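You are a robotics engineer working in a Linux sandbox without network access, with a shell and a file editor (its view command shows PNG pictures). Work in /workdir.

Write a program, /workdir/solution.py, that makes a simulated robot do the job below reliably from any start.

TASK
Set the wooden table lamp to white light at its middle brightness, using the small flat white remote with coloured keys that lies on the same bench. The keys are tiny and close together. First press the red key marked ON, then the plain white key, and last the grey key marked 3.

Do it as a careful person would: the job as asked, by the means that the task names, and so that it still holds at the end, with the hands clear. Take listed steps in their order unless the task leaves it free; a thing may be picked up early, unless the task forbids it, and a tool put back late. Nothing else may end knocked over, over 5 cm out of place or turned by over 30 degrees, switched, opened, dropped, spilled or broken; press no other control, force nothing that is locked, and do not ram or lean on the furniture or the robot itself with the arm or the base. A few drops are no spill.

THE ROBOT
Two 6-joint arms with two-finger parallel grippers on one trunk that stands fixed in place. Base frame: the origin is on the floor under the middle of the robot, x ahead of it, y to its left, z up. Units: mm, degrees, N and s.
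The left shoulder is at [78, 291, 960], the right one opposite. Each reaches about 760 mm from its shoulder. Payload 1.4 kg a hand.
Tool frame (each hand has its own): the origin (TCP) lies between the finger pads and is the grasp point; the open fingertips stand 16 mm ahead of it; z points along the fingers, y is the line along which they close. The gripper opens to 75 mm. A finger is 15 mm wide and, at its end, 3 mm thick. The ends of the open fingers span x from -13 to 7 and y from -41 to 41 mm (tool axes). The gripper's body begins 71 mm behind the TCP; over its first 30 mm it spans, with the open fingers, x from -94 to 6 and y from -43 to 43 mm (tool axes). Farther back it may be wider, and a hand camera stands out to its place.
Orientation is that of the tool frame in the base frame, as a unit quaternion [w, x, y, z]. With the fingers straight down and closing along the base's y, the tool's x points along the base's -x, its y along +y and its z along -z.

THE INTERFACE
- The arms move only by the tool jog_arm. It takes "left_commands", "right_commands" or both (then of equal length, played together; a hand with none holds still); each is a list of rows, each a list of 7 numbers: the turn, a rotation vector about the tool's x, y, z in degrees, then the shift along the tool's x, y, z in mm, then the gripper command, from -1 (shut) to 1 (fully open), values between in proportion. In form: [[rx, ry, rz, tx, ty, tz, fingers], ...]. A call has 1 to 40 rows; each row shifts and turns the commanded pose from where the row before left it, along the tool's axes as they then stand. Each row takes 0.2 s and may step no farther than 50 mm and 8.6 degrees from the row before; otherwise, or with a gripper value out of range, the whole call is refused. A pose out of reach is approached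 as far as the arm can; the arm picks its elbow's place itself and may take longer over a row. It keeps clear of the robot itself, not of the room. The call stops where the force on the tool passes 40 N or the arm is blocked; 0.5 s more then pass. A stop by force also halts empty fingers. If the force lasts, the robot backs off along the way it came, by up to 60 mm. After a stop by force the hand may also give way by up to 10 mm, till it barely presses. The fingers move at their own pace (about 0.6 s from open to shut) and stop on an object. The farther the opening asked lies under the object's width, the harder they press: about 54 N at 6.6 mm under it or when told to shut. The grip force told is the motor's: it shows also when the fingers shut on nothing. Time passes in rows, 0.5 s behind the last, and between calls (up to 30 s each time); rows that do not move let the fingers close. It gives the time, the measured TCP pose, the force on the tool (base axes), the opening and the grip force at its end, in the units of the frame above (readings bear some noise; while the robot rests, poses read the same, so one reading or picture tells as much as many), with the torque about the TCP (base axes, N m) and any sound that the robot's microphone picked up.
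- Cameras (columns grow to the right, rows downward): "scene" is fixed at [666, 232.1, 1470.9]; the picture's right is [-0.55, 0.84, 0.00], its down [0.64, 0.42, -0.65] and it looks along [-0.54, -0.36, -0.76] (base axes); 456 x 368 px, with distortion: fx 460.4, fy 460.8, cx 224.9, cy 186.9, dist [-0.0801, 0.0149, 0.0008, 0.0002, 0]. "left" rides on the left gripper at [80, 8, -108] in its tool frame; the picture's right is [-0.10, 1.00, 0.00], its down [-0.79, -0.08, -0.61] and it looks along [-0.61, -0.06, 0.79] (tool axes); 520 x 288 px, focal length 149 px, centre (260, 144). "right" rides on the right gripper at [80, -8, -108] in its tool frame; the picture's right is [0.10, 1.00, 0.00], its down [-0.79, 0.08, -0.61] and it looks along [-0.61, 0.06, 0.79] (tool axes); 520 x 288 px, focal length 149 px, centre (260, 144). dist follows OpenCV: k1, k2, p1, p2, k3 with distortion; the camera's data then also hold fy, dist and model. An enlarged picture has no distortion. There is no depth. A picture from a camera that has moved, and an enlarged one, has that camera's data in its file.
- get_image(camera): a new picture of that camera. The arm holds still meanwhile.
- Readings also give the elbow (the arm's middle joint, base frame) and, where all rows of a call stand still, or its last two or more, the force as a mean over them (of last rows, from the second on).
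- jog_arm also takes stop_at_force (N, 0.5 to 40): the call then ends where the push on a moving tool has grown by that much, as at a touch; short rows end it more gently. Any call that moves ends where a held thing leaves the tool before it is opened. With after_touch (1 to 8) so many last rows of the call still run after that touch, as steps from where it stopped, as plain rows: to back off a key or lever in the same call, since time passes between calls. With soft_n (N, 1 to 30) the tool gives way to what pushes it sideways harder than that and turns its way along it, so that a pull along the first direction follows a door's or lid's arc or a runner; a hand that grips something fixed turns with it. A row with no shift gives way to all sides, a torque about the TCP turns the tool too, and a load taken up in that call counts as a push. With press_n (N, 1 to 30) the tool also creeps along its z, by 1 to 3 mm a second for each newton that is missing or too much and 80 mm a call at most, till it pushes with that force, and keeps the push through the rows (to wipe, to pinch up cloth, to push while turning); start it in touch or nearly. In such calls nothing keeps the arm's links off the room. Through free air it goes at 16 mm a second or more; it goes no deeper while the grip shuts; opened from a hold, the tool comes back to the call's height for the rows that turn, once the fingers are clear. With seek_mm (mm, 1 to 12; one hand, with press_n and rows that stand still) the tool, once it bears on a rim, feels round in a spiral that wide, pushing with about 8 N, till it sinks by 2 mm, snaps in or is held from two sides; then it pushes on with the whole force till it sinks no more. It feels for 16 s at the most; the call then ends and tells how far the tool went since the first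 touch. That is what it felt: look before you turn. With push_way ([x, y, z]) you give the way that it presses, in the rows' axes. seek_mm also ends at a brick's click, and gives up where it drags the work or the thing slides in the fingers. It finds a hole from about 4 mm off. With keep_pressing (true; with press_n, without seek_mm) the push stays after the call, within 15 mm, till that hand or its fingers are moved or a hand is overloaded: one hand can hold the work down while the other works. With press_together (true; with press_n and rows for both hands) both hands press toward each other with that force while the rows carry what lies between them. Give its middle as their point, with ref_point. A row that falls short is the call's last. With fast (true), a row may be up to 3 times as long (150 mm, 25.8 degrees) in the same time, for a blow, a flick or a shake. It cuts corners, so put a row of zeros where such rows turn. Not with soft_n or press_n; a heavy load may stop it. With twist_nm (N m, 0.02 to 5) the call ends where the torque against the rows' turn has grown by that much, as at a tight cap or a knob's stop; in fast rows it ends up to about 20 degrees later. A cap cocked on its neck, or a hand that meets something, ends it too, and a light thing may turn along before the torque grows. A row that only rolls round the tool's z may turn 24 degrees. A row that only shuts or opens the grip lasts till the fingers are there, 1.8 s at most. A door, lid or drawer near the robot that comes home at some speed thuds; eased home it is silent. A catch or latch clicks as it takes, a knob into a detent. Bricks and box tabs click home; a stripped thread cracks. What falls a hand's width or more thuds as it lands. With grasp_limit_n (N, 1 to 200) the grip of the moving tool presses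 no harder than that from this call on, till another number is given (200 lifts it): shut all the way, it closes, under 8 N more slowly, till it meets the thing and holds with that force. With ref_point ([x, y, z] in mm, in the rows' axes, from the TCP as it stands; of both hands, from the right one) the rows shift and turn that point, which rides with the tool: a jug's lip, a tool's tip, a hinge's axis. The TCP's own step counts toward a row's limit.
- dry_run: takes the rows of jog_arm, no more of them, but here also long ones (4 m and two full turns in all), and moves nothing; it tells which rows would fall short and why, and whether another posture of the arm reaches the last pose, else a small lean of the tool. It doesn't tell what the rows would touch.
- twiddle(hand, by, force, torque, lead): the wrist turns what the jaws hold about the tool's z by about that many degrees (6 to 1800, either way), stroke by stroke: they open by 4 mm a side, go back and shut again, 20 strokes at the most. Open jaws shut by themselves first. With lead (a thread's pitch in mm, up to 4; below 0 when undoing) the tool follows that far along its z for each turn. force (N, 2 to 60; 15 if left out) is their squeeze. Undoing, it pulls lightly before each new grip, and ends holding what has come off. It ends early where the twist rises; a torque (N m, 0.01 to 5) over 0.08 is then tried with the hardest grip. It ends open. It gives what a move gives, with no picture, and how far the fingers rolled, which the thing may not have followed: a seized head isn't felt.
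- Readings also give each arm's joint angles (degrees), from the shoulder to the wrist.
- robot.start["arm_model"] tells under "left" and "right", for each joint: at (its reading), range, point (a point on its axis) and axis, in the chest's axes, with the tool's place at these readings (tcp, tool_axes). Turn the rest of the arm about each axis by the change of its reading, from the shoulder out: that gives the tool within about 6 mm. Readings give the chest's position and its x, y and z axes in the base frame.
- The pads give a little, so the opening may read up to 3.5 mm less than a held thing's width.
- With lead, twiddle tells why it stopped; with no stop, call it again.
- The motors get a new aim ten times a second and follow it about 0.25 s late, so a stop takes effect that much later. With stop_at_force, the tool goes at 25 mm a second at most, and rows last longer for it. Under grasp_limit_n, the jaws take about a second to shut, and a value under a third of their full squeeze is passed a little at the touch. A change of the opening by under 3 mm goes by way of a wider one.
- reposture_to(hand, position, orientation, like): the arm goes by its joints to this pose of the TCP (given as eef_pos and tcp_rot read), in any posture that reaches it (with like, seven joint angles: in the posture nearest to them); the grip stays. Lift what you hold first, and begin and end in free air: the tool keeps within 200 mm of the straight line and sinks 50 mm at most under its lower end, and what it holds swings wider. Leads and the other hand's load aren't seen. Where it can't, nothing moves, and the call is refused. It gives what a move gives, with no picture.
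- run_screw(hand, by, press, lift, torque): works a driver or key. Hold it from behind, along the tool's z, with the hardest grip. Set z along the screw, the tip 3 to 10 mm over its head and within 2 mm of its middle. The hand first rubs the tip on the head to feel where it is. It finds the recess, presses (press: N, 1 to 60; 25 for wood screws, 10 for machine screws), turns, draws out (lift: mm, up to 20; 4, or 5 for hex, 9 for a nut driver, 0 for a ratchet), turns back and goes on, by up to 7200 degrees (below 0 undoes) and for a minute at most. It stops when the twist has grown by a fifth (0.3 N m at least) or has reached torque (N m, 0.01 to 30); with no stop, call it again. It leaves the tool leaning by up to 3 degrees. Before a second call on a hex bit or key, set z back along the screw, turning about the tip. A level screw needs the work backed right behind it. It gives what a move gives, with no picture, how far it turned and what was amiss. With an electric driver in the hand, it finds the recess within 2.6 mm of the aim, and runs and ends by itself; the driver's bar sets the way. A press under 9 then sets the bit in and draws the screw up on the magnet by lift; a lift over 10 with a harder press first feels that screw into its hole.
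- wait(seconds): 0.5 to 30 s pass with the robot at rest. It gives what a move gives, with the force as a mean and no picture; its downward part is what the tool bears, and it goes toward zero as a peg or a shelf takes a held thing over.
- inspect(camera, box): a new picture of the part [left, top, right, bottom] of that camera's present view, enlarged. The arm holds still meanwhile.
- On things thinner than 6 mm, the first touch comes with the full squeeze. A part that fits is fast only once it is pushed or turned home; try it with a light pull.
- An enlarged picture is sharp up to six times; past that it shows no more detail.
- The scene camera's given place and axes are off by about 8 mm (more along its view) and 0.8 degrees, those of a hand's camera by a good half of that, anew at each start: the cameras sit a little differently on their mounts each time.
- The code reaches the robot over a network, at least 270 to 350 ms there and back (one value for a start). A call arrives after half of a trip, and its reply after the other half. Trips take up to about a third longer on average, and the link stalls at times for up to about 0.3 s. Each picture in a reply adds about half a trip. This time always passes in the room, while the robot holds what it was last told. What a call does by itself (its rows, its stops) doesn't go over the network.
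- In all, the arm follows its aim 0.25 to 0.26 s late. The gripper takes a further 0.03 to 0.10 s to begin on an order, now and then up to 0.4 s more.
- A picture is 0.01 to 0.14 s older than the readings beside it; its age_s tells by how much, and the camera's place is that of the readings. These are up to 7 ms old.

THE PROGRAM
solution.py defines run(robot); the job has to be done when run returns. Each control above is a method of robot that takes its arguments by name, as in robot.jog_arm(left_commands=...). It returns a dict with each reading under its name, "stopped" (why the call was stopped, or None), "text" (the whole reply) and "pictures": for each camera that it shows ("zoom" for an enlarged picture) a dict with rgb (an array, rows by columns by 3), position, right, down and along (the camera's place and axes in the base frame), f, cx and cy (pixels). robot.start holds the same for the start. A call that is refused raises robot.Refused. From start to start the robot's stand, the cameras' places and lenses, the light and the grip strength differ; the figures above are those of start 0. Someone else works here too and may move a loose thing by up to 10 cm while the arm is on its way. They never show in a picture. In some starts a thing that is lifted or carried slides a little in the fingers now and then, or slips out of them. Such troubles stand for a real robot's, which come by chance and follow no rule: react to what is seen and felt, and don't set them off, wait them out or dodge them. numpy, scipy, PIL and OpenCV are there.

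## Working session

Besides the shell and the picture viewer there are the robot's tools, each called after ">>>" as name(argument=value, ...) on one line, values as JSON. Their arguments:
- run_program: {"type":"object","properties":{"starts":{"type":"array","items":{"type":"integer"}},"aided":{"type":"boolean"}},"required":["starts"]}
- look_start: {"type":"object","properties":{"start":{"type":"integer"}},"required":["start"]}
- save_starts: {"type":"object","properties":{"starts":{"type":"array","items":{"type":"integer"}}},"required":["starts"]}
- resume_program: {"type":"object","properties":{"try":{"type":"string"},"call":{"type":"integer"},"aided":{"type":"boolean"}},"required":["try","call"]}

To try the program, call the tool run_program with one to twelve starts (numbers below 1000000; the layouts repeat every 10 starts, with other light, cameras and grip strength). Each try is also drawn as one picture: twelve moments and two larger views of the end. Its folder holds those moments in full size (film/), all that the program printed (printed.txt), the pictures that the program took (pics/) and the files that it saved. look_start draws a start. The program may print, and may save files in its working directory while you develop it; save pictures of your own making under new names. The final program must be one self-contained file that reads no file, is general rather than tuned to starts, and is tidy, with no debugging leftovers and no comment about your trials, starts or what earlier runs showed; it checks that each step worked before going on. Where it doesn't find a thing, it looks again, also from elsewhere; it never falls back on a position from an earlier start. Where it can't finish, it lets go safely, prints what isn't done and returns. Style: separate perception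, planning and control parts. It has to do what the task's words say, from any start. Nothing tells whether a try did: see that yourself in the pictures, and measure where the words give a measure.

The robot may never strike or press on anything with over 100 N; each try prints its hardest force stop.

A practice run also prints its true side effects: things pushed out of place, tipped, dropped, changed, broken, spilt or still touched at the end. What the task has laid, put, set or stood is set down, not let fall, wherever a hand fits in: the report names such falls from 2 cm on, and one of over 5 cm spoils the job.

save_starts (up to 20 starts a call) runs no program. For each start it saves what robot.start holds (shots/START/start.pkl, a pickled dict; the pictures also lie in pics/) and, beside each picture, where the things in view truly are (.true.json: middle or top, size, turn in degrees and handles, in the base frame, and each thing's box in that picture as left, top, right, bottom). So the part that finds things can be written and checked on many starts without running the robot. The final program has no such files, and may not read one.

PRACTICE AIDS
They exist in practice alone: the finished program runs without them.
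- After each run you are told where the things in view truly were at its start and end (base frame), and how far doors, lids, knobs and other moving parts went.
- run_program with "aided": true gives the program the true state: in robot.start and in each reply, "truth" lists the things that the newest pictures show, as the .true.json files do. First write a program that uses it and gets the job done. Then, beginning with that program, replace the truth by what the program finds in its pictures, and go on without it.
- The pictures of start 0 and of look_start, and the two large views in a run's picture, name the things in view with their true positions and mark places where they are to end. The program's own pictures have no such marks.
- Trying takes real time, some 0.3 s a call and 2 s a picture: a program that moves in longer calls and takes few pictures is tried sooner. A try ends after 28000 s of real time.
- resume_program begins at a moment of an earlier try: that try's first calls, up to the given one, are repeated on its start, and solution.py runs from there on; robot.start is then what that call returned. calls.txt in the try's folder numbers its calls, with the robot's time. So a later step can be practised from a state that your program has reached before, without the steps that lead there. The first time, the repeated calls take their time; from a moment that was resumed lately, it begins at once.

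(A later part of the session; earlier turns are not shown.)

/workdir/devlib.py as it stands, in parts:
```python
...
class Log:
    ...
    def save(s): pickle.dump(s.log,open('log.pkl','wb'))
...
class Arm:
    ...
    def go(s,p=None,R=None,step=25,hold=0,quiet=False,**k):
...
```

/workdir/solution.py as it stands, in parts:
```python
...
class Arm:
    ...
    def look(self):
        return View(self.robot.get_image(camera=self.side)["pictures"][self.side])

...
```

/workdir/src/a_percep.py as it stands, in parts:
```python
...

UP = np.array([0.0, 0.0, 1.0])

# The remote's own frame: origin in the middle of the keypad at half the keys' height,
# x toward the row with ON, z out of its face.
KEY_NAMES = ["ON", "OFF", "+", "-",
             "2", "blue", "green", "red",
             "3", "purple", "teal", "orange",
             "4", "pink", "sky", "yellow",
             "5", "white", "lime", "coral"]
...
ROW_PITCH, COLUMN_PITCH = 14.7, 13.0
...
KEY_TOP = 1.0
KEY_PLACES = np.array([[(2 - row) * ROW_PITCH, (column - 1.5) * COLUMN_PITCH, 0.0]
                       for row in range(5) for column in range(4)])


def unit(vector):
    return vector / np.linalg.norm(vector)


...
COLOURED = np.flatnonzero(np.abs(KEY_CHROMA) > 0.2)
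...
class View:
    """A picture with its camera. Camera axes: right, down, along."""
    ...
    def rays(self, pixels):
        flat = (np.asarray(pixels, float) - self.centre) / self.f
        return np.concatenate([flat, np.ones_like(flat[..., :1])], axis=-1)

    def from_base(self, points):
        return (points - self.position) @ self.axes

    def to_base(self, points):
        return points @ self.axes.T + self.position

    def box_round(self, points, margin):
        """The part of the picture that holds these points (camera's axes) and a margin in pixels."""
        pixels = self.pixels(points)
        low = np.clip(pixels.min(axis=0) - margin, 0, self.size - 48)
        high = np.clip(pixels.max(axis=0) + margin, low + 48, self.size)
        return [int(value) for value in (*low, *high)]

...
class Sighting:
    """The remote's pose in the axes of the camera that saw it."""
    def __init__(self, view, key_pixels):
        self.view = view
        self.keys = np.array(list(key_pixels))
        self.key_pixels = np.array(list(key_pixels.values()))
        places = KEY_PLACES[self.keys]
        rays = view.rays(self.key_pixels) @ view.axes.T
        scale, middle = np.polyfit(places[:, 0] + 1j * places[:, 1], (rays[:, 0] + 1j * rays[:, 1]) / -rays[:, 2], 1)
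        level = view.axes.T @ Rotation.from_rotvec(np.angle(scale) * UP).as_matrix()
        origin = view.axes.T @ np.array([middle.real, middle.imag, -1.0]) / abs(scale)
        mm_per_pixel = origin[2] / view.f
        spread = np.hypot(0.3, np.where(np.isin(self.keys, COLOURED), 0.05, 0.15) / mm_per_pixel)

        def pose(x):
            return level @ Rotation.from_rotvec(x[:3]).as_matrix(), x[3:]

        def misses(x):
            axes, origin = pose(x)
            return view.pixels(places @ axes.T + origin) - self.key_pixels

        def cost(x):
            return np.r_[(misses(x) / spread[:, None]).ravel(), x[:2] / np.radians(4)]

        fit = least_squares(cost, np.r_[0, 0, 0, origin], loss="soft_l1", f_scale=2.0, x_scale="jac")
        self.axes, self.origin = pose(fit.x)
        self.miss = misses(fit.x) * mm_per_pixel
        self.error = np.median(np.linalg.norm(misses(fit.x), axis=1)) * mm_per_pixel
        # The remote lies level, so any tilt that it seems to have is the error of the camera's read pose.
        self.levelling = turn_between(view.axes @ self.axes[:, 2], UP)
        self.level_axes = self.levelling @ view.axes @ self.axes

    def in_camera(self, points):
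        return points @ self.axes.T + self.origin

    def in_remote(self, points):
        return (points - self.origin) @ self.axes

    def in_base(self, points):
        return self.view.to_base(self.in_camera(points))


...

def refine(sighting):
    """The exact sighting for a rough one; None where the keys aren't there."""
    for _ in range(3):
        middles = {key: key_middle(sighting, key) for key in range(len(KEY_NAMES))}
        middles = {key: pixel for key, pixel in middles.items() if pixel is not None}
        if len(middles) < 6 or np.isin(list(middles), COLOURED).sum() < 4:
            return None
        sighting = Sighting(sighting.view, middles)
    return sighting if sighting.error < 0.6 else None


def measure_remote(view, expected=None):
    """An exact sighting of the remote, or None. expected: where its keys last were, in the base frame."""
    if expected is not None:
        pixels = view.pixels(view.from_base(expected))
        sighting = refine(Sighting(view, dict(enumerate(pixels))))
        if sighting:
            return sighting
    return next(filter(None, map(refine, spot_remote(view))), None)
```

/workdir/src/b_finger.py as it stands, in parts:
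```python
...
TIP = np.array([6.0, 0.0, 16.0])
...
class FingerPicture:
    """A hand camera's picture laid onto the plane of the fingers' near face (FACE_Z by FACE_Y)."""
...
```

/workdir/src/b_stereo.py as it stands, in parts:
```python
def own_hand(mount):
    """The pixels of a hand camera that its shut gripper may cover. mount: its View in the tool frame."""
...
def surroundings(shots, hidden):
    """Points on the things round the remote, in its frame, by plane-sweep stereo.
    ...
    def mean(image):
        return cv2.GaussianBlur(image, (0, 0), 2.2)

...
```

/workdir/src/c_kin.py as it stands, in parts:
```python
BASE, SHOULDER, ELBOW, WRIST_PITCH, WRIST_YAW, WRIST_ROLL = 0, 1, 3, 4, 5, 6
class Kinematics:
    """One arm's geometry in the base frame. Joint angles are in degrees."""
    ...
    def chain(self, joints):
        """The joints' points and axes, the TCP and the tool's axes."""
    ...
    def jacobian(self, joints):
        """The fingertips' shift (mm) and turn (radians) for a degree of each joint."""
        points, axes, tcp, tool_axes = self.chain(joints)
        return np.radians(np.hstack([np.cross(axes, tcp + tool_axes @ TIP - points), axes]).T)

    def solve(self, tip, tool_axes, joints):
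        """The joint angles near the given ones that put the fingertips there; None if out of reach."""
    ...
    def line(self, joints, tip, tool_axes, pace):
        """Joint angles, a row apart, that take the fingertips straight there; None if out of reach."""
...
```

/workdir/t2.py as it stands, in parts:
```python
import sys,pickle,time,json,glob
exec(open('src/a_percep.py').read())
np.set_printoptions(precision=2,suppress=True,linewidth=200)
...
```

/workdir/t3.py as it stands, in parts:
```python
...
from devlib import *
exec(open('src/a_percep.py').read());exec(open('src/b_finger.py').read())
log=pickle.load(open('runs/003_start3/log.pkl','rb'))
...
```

View /workdir/mine/a.png

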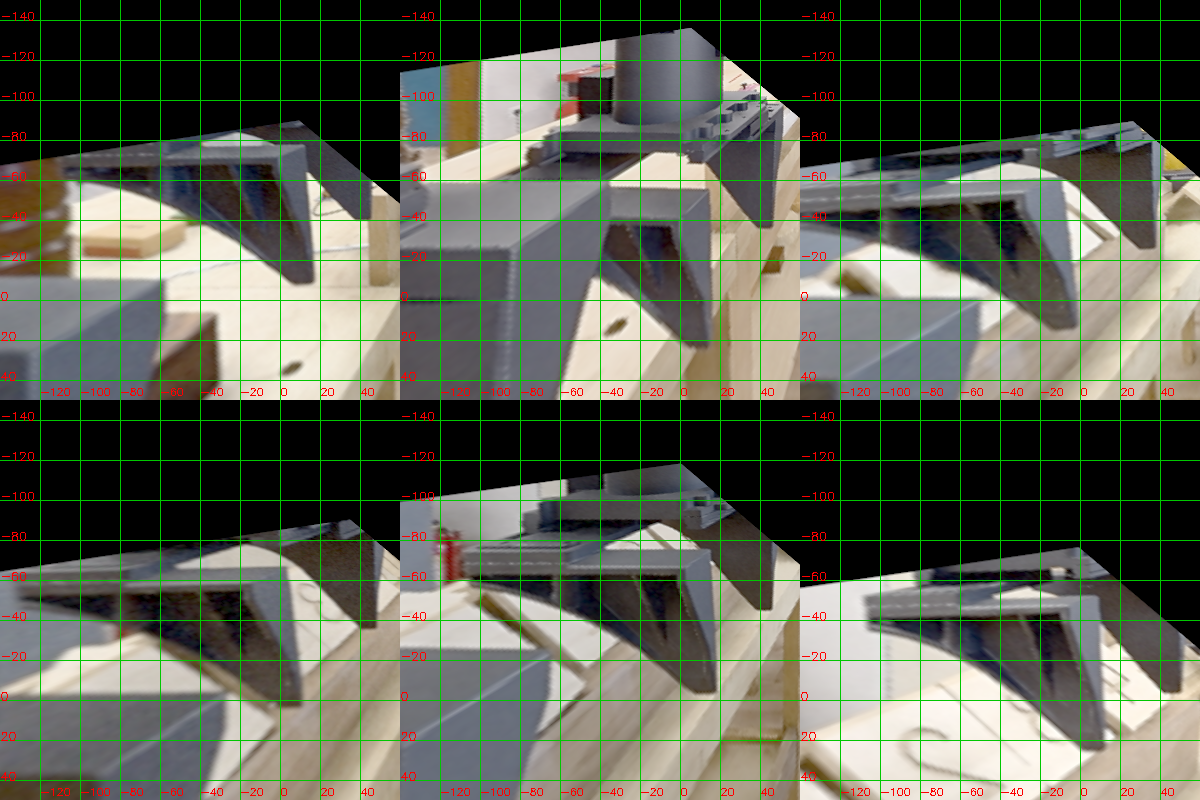

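```bash
cd /workdir && cat > t11.py <<'EOF'
# joint tracking error at the end of free moves
from t6 import *
np.set_printoptions(precision=1,suppress=True,linewidth=200)
for st in (0,1,2,5,6,7):
    log=pickle.load(open(f'runs/008_start{st}/log.pkl','rb')); start=log[0][2]
    for side in ('left','right'):
        K=Kinematics(start,side);q=K.home;p,R=K.pose(q);E=[]
        for n,k,r in log[1:31]:
            if n=='jog_arm' and side+'_commands' in k:
                for row in k[side+'_commands']:
                    p=p+R@row[3:6];R=R@Rotation.from_rotvec(row[:3],degrees=True).as_matrix()
                q=K.solve(p+R@TIP,R,q);E.append(np.array(r[side+'_joint angles'])-q)
        print(st,side,np.min(E,0),np.max(E,0))
EOF
python3 t11.py; grep -h -B1 PUSH runs/008_start{1,2,5}/printed.txt | cut -c1-120
```

```text
0 left [ 0.3  0.3  0.  -0.4  0.4  0.1  0.3] [ 0.3  0.3  0.  -0.4  0.4  0.1  0.3]
0 right [-0.3 -0.9  0.  -0.6 -0.3 -0.6 -0.4] [0.2 0.5 0.  1.  0.6 0.4 0.4]
1 left [ 0.1  0.3  0.  -0.3 -0.4 -0.2  0.3] [ 0.1  0.3  0.  -0.3 -0.4 -0.2  0.3]
1 right [-0.3 -1.1  0.  -0.6 -0.7 -0.5 -0.4] [0.4 0.6 0.  1.2 0.8 0.4 0.3]
2 left [ 0.   0.4  0.  -0.4  0.2  0.2 -0.1] [ 0.   0.4  0.  -0.4  0.2  0.2 -0.1]
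2 right [-0.2 -0.8  0.  -1.2 -0.3 -0.5 -0.1] [0.3 0.7 0.  0.9 0.9 0.4 0.3]
5 left [ 0.6  0.2  0.  -0.5  0.   0.2  0.8] [ 0.6  0.2  0.  -0.5  0.   0.2  0.8]
5 right [-0.4 -0.8  0.  -1.5 -0.5 -0.5 -0.6] [0.4 1.2 0.  1.  1.  0.3 0.5]
6 left [ 0.5  0.2  0.  -0.5  0.2  0.7  0.6] [ 0.5  0.2  0.  -0.5  0.2  0.7  0.6]
6 right [-0.3 -0.8  0.  -0.5 -0.4 -0.5 -0.5] [0.4 0.6 0.  0.9 0.6 0.6 0.4]
7 left [ 0.3  0.8  0.  -0.7  0.5  0.4  0.5] [ 0.3  0.8  0.  -0.7  0.5  0.4  0.5]
7 right [-0.2 -0.7  0.  -0.4  0.  -0.5 -0.2] [0.3 0.6 0.  1.  0.7 0.5 0.7]
45 ON off [ 0.2 -0.5  1.5] dq [ 0.  -0.7  0.4  0.2  0.1  0.1] key [498.6  44.5 826.5] 18 0.06 [-1.3  1.9  0.9] 0 
PUSH ON clicks 0 1 47 ON off [ 1.4  0.4 -1. ] dq [ 0.  -2.3 -0.6  0.2 -0.   0.1] key [499.6  45.1 825.8] 18 0.06 [-1.2  
--
67 white off [ 0.7 -0.2  1.8] dq [ 0.1 -0.7  0.1 -0.2 -0.  -0.2] key [442.7  58.8 827.4] 8 0.06 [-0.9  1.4  1.2] 1 
PUSH white clicks 1 2 69 white off [ 0.7 -0.2 -0. ] dq [ 0.  -2.4 -0.4  0.1 -0.2 -0.3] key [442.6  57.4 824.4] 8 0.04 [-
--
95 3 off [ 0.2 -0.5 -0.3] dq [-0.1 -0.8  0.2 -0.2  0.  -0.2] key [471.4  45.3 826.3] 14 0.06 [-1.1  1.8  1.4] 3 {'level 
PUSH 3 clicks 3 3 97 3 off [ 0.2 -0.5 -0.9] dq [-0.  -2.5 -0.5 -0.  -0.2 -0.2] key [471.7  46.7 825.4] 14 0.06 [-1.1  1.
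--
49 ON off [ 0.6  0.1 -0.4] dq [ 0.1 -0.4 -0.3  0.2 -0.1 -0.1] key [495.8   0.2 830.2] 18 0.07 [ 3.   1.8 -1.2] 1 {'on ke
PUSH ON clicks 1 1 51 ON off [ 0.6  0.1 -0.7] dq [ 0.1 -2.6 -0.7  0.4 -0.2 -0.1] key [495.8   0.8 829.1] 18 0.06 [ 2.9  
--
71 white off [-0.6  0.1  1.2] dq [-0.  -0.5  0.2 -0.1 -0.1 -0.2] key [436.6  15.6 829.3] 7 0.03 [ 3.3  1.7 -0.9] 1 {'whi
PUSH white clicks 1 2 73 white off [-0.7  0.   0.2] dq [-0.  -2.4 -0.6  0.5 -0.  -0.2] key [437.   16.1 828.6] 7 0.05 [ 
--
95 3 off [ 0.1 -0.9  2. ] dq [ 0.1 -0.7  0.2  0.2  0.   0.1] key [467.4   1.7 830. ] 14 0.07 [ 3.2  1.8 -0.9] 2 
PUSH 3 clicks 2 3 97 3 off [ 0.7 -0.4 -0.6] dq [-0.  -2.  -1.1  0.8 -0.2  0.1] key [468.1   3.  829.2] 14 0.07 [ 3.1  1.
--
51 ON off [-0.4  0.5  1.7] dq [ 0.  -0.9  0.3 -0.2  0.1  0.1] key [495.5   1.8 829.1] 18 0.05 [ 1.6  1.5 -1.9] 0 
PUSH ON clicks 0 1 53 ON off [-0.6  0.4 -0.4] dq [ 0.1 -2.6 -0.2  0.2  0.1  0.1] key [495.1   2.4 828.2] 18 0.06 [ 1.5  
--
73 white off [0.  0.5 2.9] dq [-0.  -0.6  0.3  0.1 -0.   0.1] key [437.3  15.5 828.5] 9 0.06 [ 1.8  1.1 -1.9] 1 
PUSH white clicks 1 2 75 white off [0.  0.6 0.5] dq [ 0.1 -2.7 -0.3  0.5  0.1  0.1] key [437.2  15.6 827.5] 8 0.04 [ 1.8
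--
97 3 off [0.6 0.  1.4] dq [-0.1 -0.8  0.4 -0.2 -0.1  0.2] key [466.3   2.8 828.8] 14 0.05 [ 1.7  1.6 -1.7] 2 
PUSH 3 clicks 2 3 99 3 off [ 0.6  0.2 -0.2] dq [ 0.1 -2.4 -0.4  0.4 -0.   0.2] key [466.4   3.7 827.9] 14 0.06 [ 1.8  1.
```

```bash
cd /workdir && cat > t12.py <<'EOF'
# per-key residuals on the keypad plane
from t6 import *
np.set_printoptions(precision=2,suppress=True,linewidth=200)
res=[[] for _ in range(20)];S=[]
for st in (1,2,5,6):
    log=pickle.load(open(f'runs/008_start{st}/log.pkl','rb'));last=None
    for n,k,r in log[29:]:
        if n!='inspect': continue
        v=View(r['pictures']['zoom']);s=measure_remote(v,last)
        if not s: continue
        last=s.in_base(KEY_PLACES)
        if len(s.keys)<18: continue
        c=s.in_remote(np.zeros(3));d=v.rays(s.key_pixels)@s.axes;p=c+d*(-c[2]/d[:,2:])
        for key,e in zip(s.keys,p-KEY_PLACES[s.keys]): res[key].append(e[:2])
        sub=Sighting(v,{k:p for k,p in zip(s.keys,s.key_pixels) if k in (16,18,19,12,14,15,11,7)})
        S.append(sub.in_remote(s.in_camera(KEY_PLACES[17]))-KEY_PLACES[17])
M=np.array([np.mean(r,0) if r else [np.nan]*2 for r in res]);print(M[:,0].reshape(5,4));print(M[:,1].reshape(5,4));print(len(S),np.mean(S,0),np.std(S,0))
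for t in log[0][2]['truth']:
    if 'key' in t['name']: print(t['name'],t.get('middle'),t.get('size'))
EOF
python3 t12.py
```

```text
[[ 0.16 -0.12 -0.52 -0.59]
 [-0.09  0.04  0.03  0.03]
 [-0.19  0.07  0.03  0.03]
 [-0.2   0.1   0.01  0.02]
 [-0.19   nan  0.02 -0.03]]
[[ 0.05 -0.01 -0.01 -0.05]
 [-0.08  0.03 -0.01 -0.04]
 [-0.01  0.01 -0.01 -0.02]
 [-0.02  0.01 -0.   -0.  ]
 [-0.04   nan  0.02  0.  ]]
88 [ 0.02 -0.02  0.08] [0.06 0.04 0.1 ]
lamp remote on key None None
lamp remote white key None None
lamp remote level three key None None
lamp remote coral key None None
lamp remote lime key None None
lamp remote yellow key None None
lamp remote level five key None None
lamp remote sky key None None
lamp remote pink key None None
lamp remote orange key None None
lamp remote level four key None None
lamp remote teal key None None
lamp remote purple key None None
```

```bash
cd /workdir && python3 - <<'EOF'
s=open('src/a_percep.py').read()
head='''"""Sets the lamp to white light at middle brightness by pressing ON, white and 3 on its remote.

The remote is known by the pattern of its coloured keys. The arms' readings are too coarse for
keys this small, so a hand's camera measures both the keypad and the shut fingertips, and the
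fingertips are steered by the difference. A press counts once the key has been heard to click
and the fingertips have been seen on it.
"""
'''
s=head+s
s=s.replace('''UP = np.array([0.0, 0.0, 1.0])

''','''UP = np.array([0.0, 0.0, 1.0])


# ---------------------------------------------------------------------------------------------
# Perception: the remote
# ---------------------------------------------------------------------------------------------

''',1)
s=s.replace('''for column in range(4)])


def unit(vector):
    return vector / np.linalg.norm(vector)
''','''for column in range(4)])
SEQUENCE = [KEY_NAMES.index(name) for name in ("ON", "white", "3")]
''')
s=s.replace("        self.miss = misses(fit.x) * mm_per_pixel\n","")
s=s.replace('''def refine(sighting):''','''def refine(sighting, fewest_keys=6):''')
s=s.replace('''if len(middles) < 6 or np.isin(list(middles), COLOURED).sum() < 4:''','''if len(middles) < fewest_keys or np.isin(list(middles), COLOURED).sum() <= fewest_keys / 2:''')
s=s.replace("refine(Sighting(view, dict(enumerate(pixels))))","refine(Sighting(view, dict(enumerate(pixels))), fewest_keys=4)")
open('src/a_percep.py','w').write(s)
bar='# '+'-'*93+'\n'
def title(f,t):
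    s=open(f).read().lstrip('\n'); open(f,'w').write('\n\n'+bar+'# '+t+'\n'+bar+'\n'+s)
title('src/b_finger.py','Perception: the fingertips')
title('src/b_stereo.py','Perception: the things round the remote')
title('src/c_kin.py','Planning')
s=open('src/b_finger.py').read()
s=''.join(l for l in s.splitlines(True) if 'DBG' not in l)
open('src/b_finger.py','w').write(s)
EOF
cat >> src/b_stereo.py <<'EOF'


def map_obstacles(shots, mount, cell=5.0):
    """A search tree of the cells, in the base frame, that are filled by things standing higher than the remote."""
    hidden = own_hand(mount)
    points = np.vstack([surroundings(shots[i:] + shots[:i], hidden) for i in range(0, len(shots), 2)])
    cells, counts = np.unique(np.round(points[points[:, 2] > 15] / cell), axis=0, return_counts=True)
    sighting = shots[-1][1]
    return cKDTree(cell * cells[counts >= 3] @ sighting.level_axes.T + sighting.in_base(np.zeros(3)))
EOF
cat > src/d_plan.py <<'EOF'


HOVER = 50.0  # the height over the keys at which the fingertips travel
CAMERA = np.array([80.0, 0.0, -108.0])
HAND_SPHERES = np.array(  # x, y, z and radius, in the tool frame
    [(2, 0, 5, 6), (-8, 0, -15, 14), (-18, 0, -40, 23), (-48, 0, -52, 20), (-76, 0, -62, 20)]  # shut fingers
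    + [(x, y, -80, 22) for x in (-14, -44, -74) for y in (-24, 24)]  # body
    + [(-44, 0, -125, 38), (-44, 0, -166, 45), (-44, 0, -205, 45)]  # wrist
    + [(35, 0, -120, 28), (*CAMERA, 32)])  # camera
HAND_MARGINS = 8 + 0.15 * np.linalg.norm(HAND_SPHERES[:, :3] - TIP, axis=1)
FOREARM_RADIUS, FOREARM_MARGIN = 50.0, 40.0
STRETCHED_ELBOW, ELBOW_MARGIN = 25.0, 30.0
JOINT_MARGIN = 15.0


def leaning(back, right=0.0, turn=0.0):
    """Tool axes with the fingers down, the hand leaning back and to the right, then turned about the vertical."""
    return Rotation.from_euler("ZYX", [turn, -back, right], degrees=True).as_matrix() @ np.diag([-1.0, 1.0, -1.0])


def survey_poses(keys):
    """Fingertip poses, well short of the remote, from which the hand's camera sees it and all round it."""
    centre = keys.mean(axis=0) + [-120, 0, 190]
    return [(centre + shift, leaning(38)) for shift in ([0, -40, 0], [0, 0, -35], [0, 40, 0], [0, 0, 0])]


class Stance:
    """A way to hold the hand over the keys. Its room and reach are shares of the margins wished for."""

    def __init__(self, lean, keys, obstacles):
        self.lean = lean
        self.tool_axes = leaning(*lean)
        self.awkwardness = np.abs(np.subtract(lean, (25, 0, 0))) @ [0.02, 0.003, 0.003]
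        # The way in starts at the gate, where the camera sees the fingers against the bench beside the remote.
        line_of_sight = self.tool_axes @ (TIP - CAMERA)
        line_of_sight /= -line_of_sight[2]
        self.gate = keys.mean(axis=0) - 80 * line_of_sight - 15 * UP
        hovering = keys[SEQUENCE] + HOVER * UP
        self.tips = np.vstack([keys[SEQUENCE], hovering, np.linspace(hovering[0], self.gate, 6)[1:]])
        spheres = self.tips[:, None] + (HAND_SPHERES[:, :3] - TIP) @ self.tool_axes.T
        self.hand_room = np.min((obstacles.query(spheres)[0] - HAND_SPHERES[:, 3]) / HAND_MARGINS, initial=1.0)

    def slack(self, kinematics, obstacles):
        """The least of the hand's room, the forearm's room and the joints' reach."""
        joints, least = kinematics.home, self.hand_room
        for tip in self.tips:
            joints = kinematics.solve(tip, self.tool_axes, joints)
            if joints is None:
                return 0.0
            forearm = np.linspace(*kinematics.chain(joints)[0][[ELBOW, WRIST_PITCH]], 6)
            play = np.minimum(joints - kinematics.low, kinematics.high - joints)[kinematics.low < kinematics.high]
            least = min(least, (obstacles.query(forearm)[0].min() - FOREARM_RADIUS) / FOREARM_MARGIN,
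                        (joints[ELBOW] - STRETCHED_ELBOW) / ELBOW_MARGIN, play.min() / JOINT_MARGIN)
        return least


def choose_stance(kinematics, keys, obstacles):
    """The best stance in which this arm reaches the keys and touches nothing else; None if there is none."""
    leans = product(range(15, 36, 5), range(-36, 37, 4), range(-60, 61, 15))
    stances = [Stance(lean, keys, obstacles) for lean in leans]
    best, best_score = None, -np.inf
    for stance in sorted(stances, key=lambda s: s.awkwardness - s.hand_room):
        if stance.hand_room > max(0, best_score + stance.awkwardness):
            slack = stance.slack(kinematics, obstacles)
            if slack > max(0, best_score + stance.awkwardness):
                best, best_score = stance, slack - stance.awkwardness
    return best
EOF
cat > src/e_control.py <<'EOF'


# ---------------------------------------------------------------------------------------------
# Control
# ---------------------------------------------------------------------------------------------

ATTEMPTS = 6


class Setback(Exception):
    """A step didn't work; the job may be taken up again from a fresh look."""


class OutOfReach(Setback):
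    """This arm can't get there; the other one may."""


class StrayClick(Setback):
    """Something clicked while the fingertips weren't on the key that was meant."""


class Arm:
    """Moves one arm by its joints and takes pictures with its hand's camera."""

    def __init__(self, robot, side):
        self.robot, self.side = robot, side
        self.kinematics = Kinematics(robot.start, side)
        self.aim = self.kinematics.home.copy()
        self.grip = -1.0
        self.clicks = 0
        self.note(robot.start)
        self.mount = View(robot.start["pictures"][side])  # the camera with its pose in the tool frame
        self.mount.position = (self.mount.position - self.tcp) @ self.tool_axes
        self.mount.axes = self.tool_axes.T @ self.mount.axes

    def note(self, reply):
        self.joints = np.array(reply[f"{self.side}_joint angles"])
        self.tcp = np.array(reply[f"{self.side}_eef_pos"])
        self.tool_axes = Rotation.from_quat(np.roll(reply[f"{self.side}_tcp_rot"], -1)).as_matrix()
        self.tip = self.tcp + self.tool_axes @ TIP
        self.opening = reply[f"{self.side}_width"]
        self.clicks += str(reply.get("heard")).count("click")

    def play(self, path):
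        """Commands a list of joint angles, one row each."""
        for first in range(0, len(path), 40):
            part = path[first:first + 40]
            poses = [self.kinematics.pose(joints) for joints in [self.aim, *part]]
            rows = [np.r_[Rotation.from_matrix(axes.T @ next_axes).as_rotvec(degrees=True),
                          (next_tcp - tcp) @ axes, self.grip].tolist()
                    for (tcp, axes), (next_tcp, next_axes) in zip(poses, poses[1:])]
            reply = self.robot.jog_arm(**{f"{self.side}_commands": rows})
            self.note(reply)
            self.aim = self.joints.copy()
            if reply["stopped"]:
                raise Setback(f"the {self.side} arm was stopped ({reply['stopped']})")
            if "out of reach" in reply["text"]:
                raise OutOfReach(f"the {self.side} arm fell short")
            self.aim = part[-1]

    def turn_joints(self, goal, pace):
        rows = max(1, int(np.ceil(np.abs(goal - self.aim).max() / pace)))
        self.play(list(np.linspace(self.aim, goal, rows + 1)[1:]))

    def move(self, tip, tool_axes, pace=20.0):
        """Takes the fingertips straight there through free air."""
        path = self.kinematics.line(self.aim, tip, tool_axes, pace)
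        if path is None:
            raise OutOfReach(f"the {self.side} arm can't reach {tip.round()}")
        self.play(path)
        if np.abs(self.joints - self.aim).max() > 4.0:
            raise Setback(f"the {self.side} arm didn't arrive")

    def park(self, inward=30.0, back=15.0):
        """Draws the hand back to a place before its shoulder."""
        shoulder = self.kinematics.points[SHOULDER]
        self.move(shoulder + [175, -np.sign(shoulder[1]) * inward, 60], leaning(back))

    def set_grip(self, grip):
        self.grip = grip
        self.play([self.aim] * 4)

    def look_at(self, points, margin):
        """An enlarged picture of points in the base frame."""
        box = self.mount.box_round(self.mount.from_base((points - self.tcp) @ self.tool_axes), margin)
        return take_picture(self.robot, self.side, box)

    def look_at_fingers(self):
        corners = TIP + np.array([[0, side * (self.opening / 2 + 4), z] for side in (-1, 1) for z in (0, -14)])
        return FingerPicture(self.look_at(corners @ self.tool_axes.T + self.tcp, 20), self.tcp, self.tool_axes)


def take_picture(robot, camera, box=None):
    if box is None:
        return View(robot.get_image(camera=camera)["pictures"][camera])
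    return View(robot.inspect(camera=camera, box=box)["pictures"]["zoom"])


def scan(robot, camera):
    """Yields a camera's whole picture, then its parts enlarged."""
    whole = take_picture(robot, camera)
    yield whole
    for top, left in product(np.linspace(0, 2 / 3, 4), repeat=2):
        box = np.array([left, top, left + 1 / 3, top + 1 / 3]) * np.tile(whole.size, 2)
        yield take_picture(robot, camera, box.astype(int).tolist())


def look_round(robot, arms):
    """Yields pictures from the scene camera, then from each hand at several places."""
    yield from scan(robot, "scene")
    for inward, arm in product((200.0, -50.0), arms):
        arm.park(inward, back=35.0)
        yield from scan(robot, arm.side)
        arm.park()


def find_keys(robot, arms):
    """Roughly where the remote's keys are, in the base frame."""
    for view in look_round(robot, arms):
        sighting = measure_remote(view)
        if sighting:
            return sighting.in_base(KEY_PLACES)
    raise Setback("the remote wasn't found")


class Presser:
    """Presses the remote's keys with one arm's shut fingers, steering by that hand's camera.

    The joints stick and have play, so the last stretch is made with few of them: base and wrist
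    aim, and the shoulder alone lowers, pushes and lifts.
    """

    def __init__(self, arm, keys):
        self.arm = arm
        self.keys = keys  # where they were last seen, in the base frame
        self.planned_keys = None
        self.sighting = None
        self.gate = None
        self.tool_axes = None
        self.fingertip = None  # in the camera's axes
        self.clicks_checked = arm.clicks

    def sight(self):
        """Measures the remote anew."""
        arm = self.arm
        sighting = measure_remote(arm.look_at(self.keys, 14), self.keys) or measure_remote(arm.look_at(self.keys, 45))
        if sighting is None:
            raise Setback("the remote is out of sight")
        self.sighting, self.keys = sighting, sighting.in_base(KEY_PLACES)
        if self.planned_keys is not None and np.linalg.norm(self.keys - self.planned_keys, axis=1).max() > 30:
            raise Setback("the remote has moved")
        return sighting

    def survey(self):
        """Maps what stands round the remote and chooses how to hold the hand."""
        arm, shots = self.arm, []
        for pose in survey_poses(self.keys):
            arm.move(*pose)
            shots.append((take_picture(arm.robot, arm.side), self.sight()))
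        if np.ptp([sighting.in_base(KEY_PLACES) for _, sighting in shots], axis=0).max() > 15:
            raise Setback("the remote didn't stay in one place")
        stance = choose_stance(arm.kinematics, self.keys, map_obstacles(shots, arm.mount))
        if stance is None:
            raise OutOfReach(f"the {arm.side} hand has no free way to the keys")
        self.planned_keys, self.gate = self.keys, stance.gate
        self.tool_axes = self.sighting.levelling.T @ stance.tool_axes

    def find_fingertip(self):
        """Goes to the gate and measures the fingertips, against another background if they don't stand out."""
        arm = self.arm
        for shift in ([0, 0, 0], [-30, 0, 0], [-30, 0, 45]):
            arm.move(self.gate + shift, self.tool_axes)
            pictures = []
            for grip in (0.85, 0.5, 0.15, -1.0):
                arm.set_grip(grip)
                pictures.append((arm.opening, arm.look_at_fingers()))
            self.fingertip = locate_fingertip(pictures[-1][1], pictures[:-1])
            if self.fingertip is not None and arm.opening < 1.0:
                return
        raise Setback("the fingertips couldn't be made out")

    def offset(self, key):
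        """Looks how the fingertips stand from the top of the key, in base axes, and accounts for any click."""
        sighting = self.sight()
        offset = sighting.level_axes @ (sighting.in_remote(self.fingertip) - KEY_PLACES[key] - KEY_TOP * UP)
        if self.arm.clicks > self.clicks_checked and np.linalg.norm(offset[:2]) > COLUMN_PITCH / 2:
            raise StrayClick(f"something clicked away from the {KEY_NAMES[key]} key")
        self.clicks_checked = self.arm.clicks
        return offset

    def sink_rate(self):
        """How far the fingertips sink for a degree of the shoulder."""
        return -self.arm.kinematics.jacobian(self.arm.joints)[2, SHOULDER]

    def hover(self, key):
        tip_error = self.tool_axes @ (self.arm.mount.to_base(self.fingertip) - TIP)
        self.arm.move(self.keys[key] + HOVER * UP - tip_error, self.tool_axes, pace=10.0)

    def settle(self, key):
        """Brings the fingertips down, look by look, till they are just over the key. Gives their height."""
        arm = self.arm
        for _ in range(60):
            offset = self.offset(key)
            height, sink = offset[2], self.sink_rate()
            rates = arm.kinematics.jacobian(arm.joints)[:3]
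            landing = np.c_[np.eye(2), rates[:2, SHOULDER] / sink]  # along the shoulder's arc onto the keys
            miss = landing @ offset
            wide = np.linalg.norm(miss)
            if height < 3.0 and wide < 1.7:
                return height
            goal = arm.aim.copy()
            if wide > 0.8:
                goal[[BASE, WRIST_PITCH]] -= 0.7 * np.linalg.solve(landing @ rates[:, [BASE, WRIST_PITCH]], miss)
            if height < 0.8 * wide:
                goal[SHOULDER] = min(goal[SHOULDER], arm.joints[SHOULDER] - 0.5) - 6.0 / sink
            elif wide < 1.7 + 0.1 * height and height >= 3.0:
                goal[SHOULDER] = max(goal[SHOULDER], arm.joints[SHOULDER] + 0.3) + min(0.35 * height, 12.0) / sink
            arm.turn_joints(goal, 0.5)
        raise Setback(f"the fingertips didn't settle over the {KEY_NAMES[key]} key")

    def push(self, height, overdrive):
        """Aims the shoulder so many degrees beyond the key; its give turns that into a few newtons."""
        arm = self.arm
        goal = arm.aim.copy()
        goal[SHOULDER] = max(goal[SHOULDER], arm.joints[SHOULDER] + 1.0) + height / self.sink_rate() + overdrive
        arm.turn_joints(goal, 0.35)

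    def lift(self):
        arm = self.arm
        rise = HOVER - (arm.tip[2] - self.keys[:, 2].mean())
        if rise > 0.3 * HOVER:
            goal = arm.aim.copy()
            goal[SHOULDER] = arm.joints[SHOULDER] - 0.7 - rise / self.sink_rate()
            arm.turn_joints(goal, 1.5)

    def press(self, key):
        """Presses a key, harder if it doesn't click, and lets it go."""
        for overdrive in (2.0, 3.0, 4.0):
            self.hover(key)
            clicks = self.arm.clicks
            self.push(self.settle(key), overdrive)
            self.offset(key)
            self.lift()
            if self.clicks_checked > clicks:
                return
        raise Setback(f"the {KEY_NAMES[key]} key didn't click")

    def leave(self):
        self.lift()
        self.arm.move(self.gate, self.tool_axes)


def attempt(robot, arms, pending):
    """Finds the remote and presses the pending keys with the first arm, striking each off as it is done."""
    worker, idle = arms
    keys = find_keys(robot, arms)
    idle.park()
    presser = Presser(worker, keys)
    presser.survey()
    presser.find_fingertip()
    try:
        while pending:
            presser.press(pending[0])
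            print(f"Pressed {KEY_NAMES[pending.pop(0)]}.")
    finally:
        presser.leave()


def withdraw(robot, arms):
    for arm in arms:
        try:
            arm.park()
        except (Setback, robot.Refused) as trouble:
            print(f"The {arm.side} hand couldn't be drawn back: {trouble}.")


def run(robot):
    arms = [Arm(robot, "right"), Arm(robot, "left")]
    pending = list(SEQUENCE)
    withdraw(robot, arms)
    for _ in range(ATTEMPTS):
        worker = arms[0]
        try:
            attempt(robot, arms, pending)
        except (Setback, robot.Refused) as trouble:
            print(f"Setback: {trouble}.")
            if isinstance(trouble, StrayClick):
                pending = list(SEQUENCE)
            if isinstance(trouble, OutOfReach):
                arms.reverse()
        withdraw(robot, arms)
        if not pending:
            return
    print("Not done: the lamp isn't set. Keys still to press:", ", ".join(KEY_NAMES[key] for key in pending))
EOF
sed -i '/^        worker = arms\[0\]$/d' src/e_control.py
cat > dev.py <<'EOF'

# ---- development wrapper ----
import sys,time; sys.path.insert(0,'/workdir')
from devlib import Log
np.set_printoptions(precision=1,suppress=True,linewidth=200)
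_f=open('dbg.txt','w')
def D(*a): print(*a,file=_f,flush=True)
_off=Presser.offset
def _offset(P,key):
    off=_off(P,key);a=P.arm;s=P.sighting;r=a.robot.log[-1][2]
    now={t['name'][12:]:t['now'] for t in r.get('truth',[]) if abs(t.get('now',0))>0.01}
    D(len(a.robot.log)-1,KEY_NAMES[key],'off',off,'dq',(a.joints-a.aim)[[0,1,3,4,5,6]],'key',P.keys[key],len(s.keys),round(s.error,2),np.degrees(Rotation.from_matrix(s.view.axes@s.axes).as_rotvec()),a.clicks,now or '')
    return off
Presser.offset=_offset
_push=Presser.push
def _p(P,h,o): D('PUSH',round(h,1),o); _push(P,h,o)
Presser.push=_p
_cs=choose_stance
FORCE=None
def choose_stance(K,keys,obs):
    t=time.process_time();s=_cs(K,keys,obs) if FORCE is None else Stance(FORCE,keys,obs)
    D('STANCE',obs.n,keys.mean(0),s and (s.lean,round(s.hand_room,2),round(s.slack(K,obs),2),s.gate),round(time.process_time()-t,1));return s
_lf=locate_fingertip
def locate_fingertip(a,b):
    r=_lf(a,b);D('TIP',r);return r
_run=run
def run(robot):
    robot=Log(robot)
    try: _run(robot)
    finally: robot.save()
EOF
cat src/[a-e]_*.py dev.py > solution.py
cat > t9.py <<'EOF'
import sys,time,pickle
for f in 'a_percep b_finger b_stereo c_kin d_plan'.split(): exec(open(f'src/{f}.py').read())
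D=pickle.load(open('mine/clouds.pkl','rb'))
for st,shift in [(0,0),(6,0),(2,0),(5,0),(1,0),(7,0),(1,[100,0,0]),(1,[50,-20,0]),(0,[80,-20,0]),(0,[0,-50,0]),(1,[70,-55,0]),(0,[-10,-100,0]),(0,[-20,-80,0])]:
    P,ax,o,start=D[st];cells,counts=np.unique(np.round(P[P[:,2]>15]/5),axis=0,return_counts=True);T=cKDTree(5*cells[counts>=3]@ax.T+o);keys=(KEY_PLACES+shift)@ax.T+o
    for side in ('right','left'):
        K=Kinematics(start,side);t=time.time();s=choose_stance(K,keys,T)
        print(st,shift,T.n,side,s and (s.lean,round(float(s.hand_room),2),round(float(s.slack(K,T)),2),(s.gate-keys.mean(0)).round()),round(time.time()-t,1))
EOF
python3 t9.py
```

```text
0 0 4993 right ((25, 12, 0), 0.98, 0.98, array([-120.,  -26.,   65.])) 0.4
0 0 4993 left ((25, 12, -15), 1.0, 1.0, array([-123.,    6.,   65.])) 0.5
6 0 6026 right ((25, 12, 0), 1.0, 1.0, array([-120.,  -26.,   65.])) 0.5
6 0 6026 left ((25, 12, 0), 1.0, 1.0, array([-120.,  -26.,   65.])) 0.5
2 0 6812 right ((25, 12, 0), 1.0, 1.0, array([-120.,  -26.,   65.])) 0.5
2 0 6812 left ((25, 12, -30), 1.0, 1.0, array([-117.,   37.,   65.])) 0.5
5 0 5638 right ((25, 12, -15), 1.0, 1.0, array([-123.,    6.,   65.])) 0.5
5 0 5638 left ((30, 12, -15), 1.0, 1.0, array([-150.,    9.,   65.])) 0.5
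1 0 5939 right ((25, 12, -15), 1.0, 1.0, array([-123.,    6.,   65.])) 0.5
1 0 5939 left ((35, 28, -30), 0.87, 0.77, array([-230.,   19.,   65.])) 1.3
7 0 5931 right ((30, 8, 0), 1.0, 1.0, array([-145.,  -20.,   65.])) 0.5
7 0 5931 left ((25, 36, -60), 0.82, 0.69, array([-158.,   78.,   65.])) 1.4
1 [100, 0, 0] 5939 right ((30, 24, -30), 0.22, 0.22, array([-170.,   22.,   65.])) 1.0
1 [100, 0, 0] 5939 left None 1.4
1 [50, -20, 0] 5939 right ((35, 0, 0), 0.66, 0.6, array([-178.,    0.,   65.])) 0.7
1 [50, -20, 0] 5939 left ((35, 8, 0), 0.17, 0.03, array([-180.,  -24.,   65.])) 1.7
0 [80, -20, 0] 4993 right ((30, 0, 0), 0.82, 0.82, array([-143.,    0.,   65.])) 0.4
0 [80, -20, 0] 4993 left ((35, 4, -15), 0.8, 0.8, array([-176.,   35.,   65.])) 0.5
0 [0, -50, 0] 4993 right ((30, -20, 15), 0.86, 0.86, array([-162.,   12.,   65.])) 0.5
0 [0, -50, 0] 4993 left ((35, -20, 0), 0.97, 0.97, array([-192.,   64.,   65.])) 0.5
1 [70, -55, 0] 5939 right ((25, -32, 45), 0.04, 0.04, array([-157.,  -40.,   65.])) 0.8
1 [70, -55, 0] 5939 left None 0.9
0 [-10, -100, 0] 4993 right ((30, 36, -45), 0.36, 0.36, array([-212.,   47.,   65.])) 0.7
0 [-10, -100, 0] 4993 left ((25, 36, -60), 0.47, 0.47, array([-158.,   78.,   65.])) 0.6
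0 [-20, -80, 0] 4993 right ((25, -36, 30), 1.0, 1.0, array([-176.,   11.,   65.])) 0.6
0 [-20, -80, 0] 4993 left ((25, -36, 30), 1.0, 1.0, array([-176.,   11.,   65.])) 0.6
```

```bash
cd /workdir && python3 - <<'EOF'
s=open('src/d_plan.py').read()
a=s.index('        # The way in starts'); b=s.index('        hovering =')
s=s[:a]+s[b:]
s=s.replace('hovering[0], self.gate, 6','hovering[0], gate(keys), 6')
s=s.replace('''class Stance:''','''def gate(keys):
    """Where the fingertips' way in to the keys begins and their way out ends."""
    return keys[SEQUENCE].mean(axis=0) + [-120, 0, 65]


class Stance:''')
open('src/d_plan.py','w').write(s)
s=open('src/e_control.py').read()
s=s.replace("        self.gate = None\n","")
s=s.replace("self.planned_keys, self.gate = self.keys, stance.gate","self.planned_keys = self.keys")
s=s.replace('''        for shift in ([0, 0, 0], [-30, 0, 0], [-30, 0, 45]):
            arm.move(self.gate + shift, self.tool_axes)
''','''        for back in (22, 12, 32):
            arm.move(gate(self.keys), leaning(back))
''')
s=s.replace('''    def leave(self):
        self.lift()
        self.arm.move(self.gate, self.tool_axes)
''','''    def go_to_gate(self):
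        self.lift()
        self.arm.move(gate(self.planned_keys), self.tool_axes)
''')
s=s.replace('''    presser.find_fingertip()
''','''    presser.find_fingertip()
    presser.go_to_gate()
''').replace('presser.leave()','presser.go_to_gate()')
open('src/e_control.py','w').write(s)
s=open('dev.py').read().replace(",s.gate)",")");open('dev.py','w').write(s)
EOF
python3 t9.py | grep right; cat src/[a-e]_*.py dev.py > solution.py
```

```text
Traceback (most recent call last):
  File "/workdir/t9.py", line 8, in <module>
    print(st,shift,T.n,side,s and (s.lean,round(float(s.hand_room),2),round(float(s.slack(K,T)),2),(s.gate-keys.mean(0)).round()),round(time.time()-t,1))
                                                                                                    ^^^^^^
AttributeError: 'Stance' object has no attribute 'gate'
```

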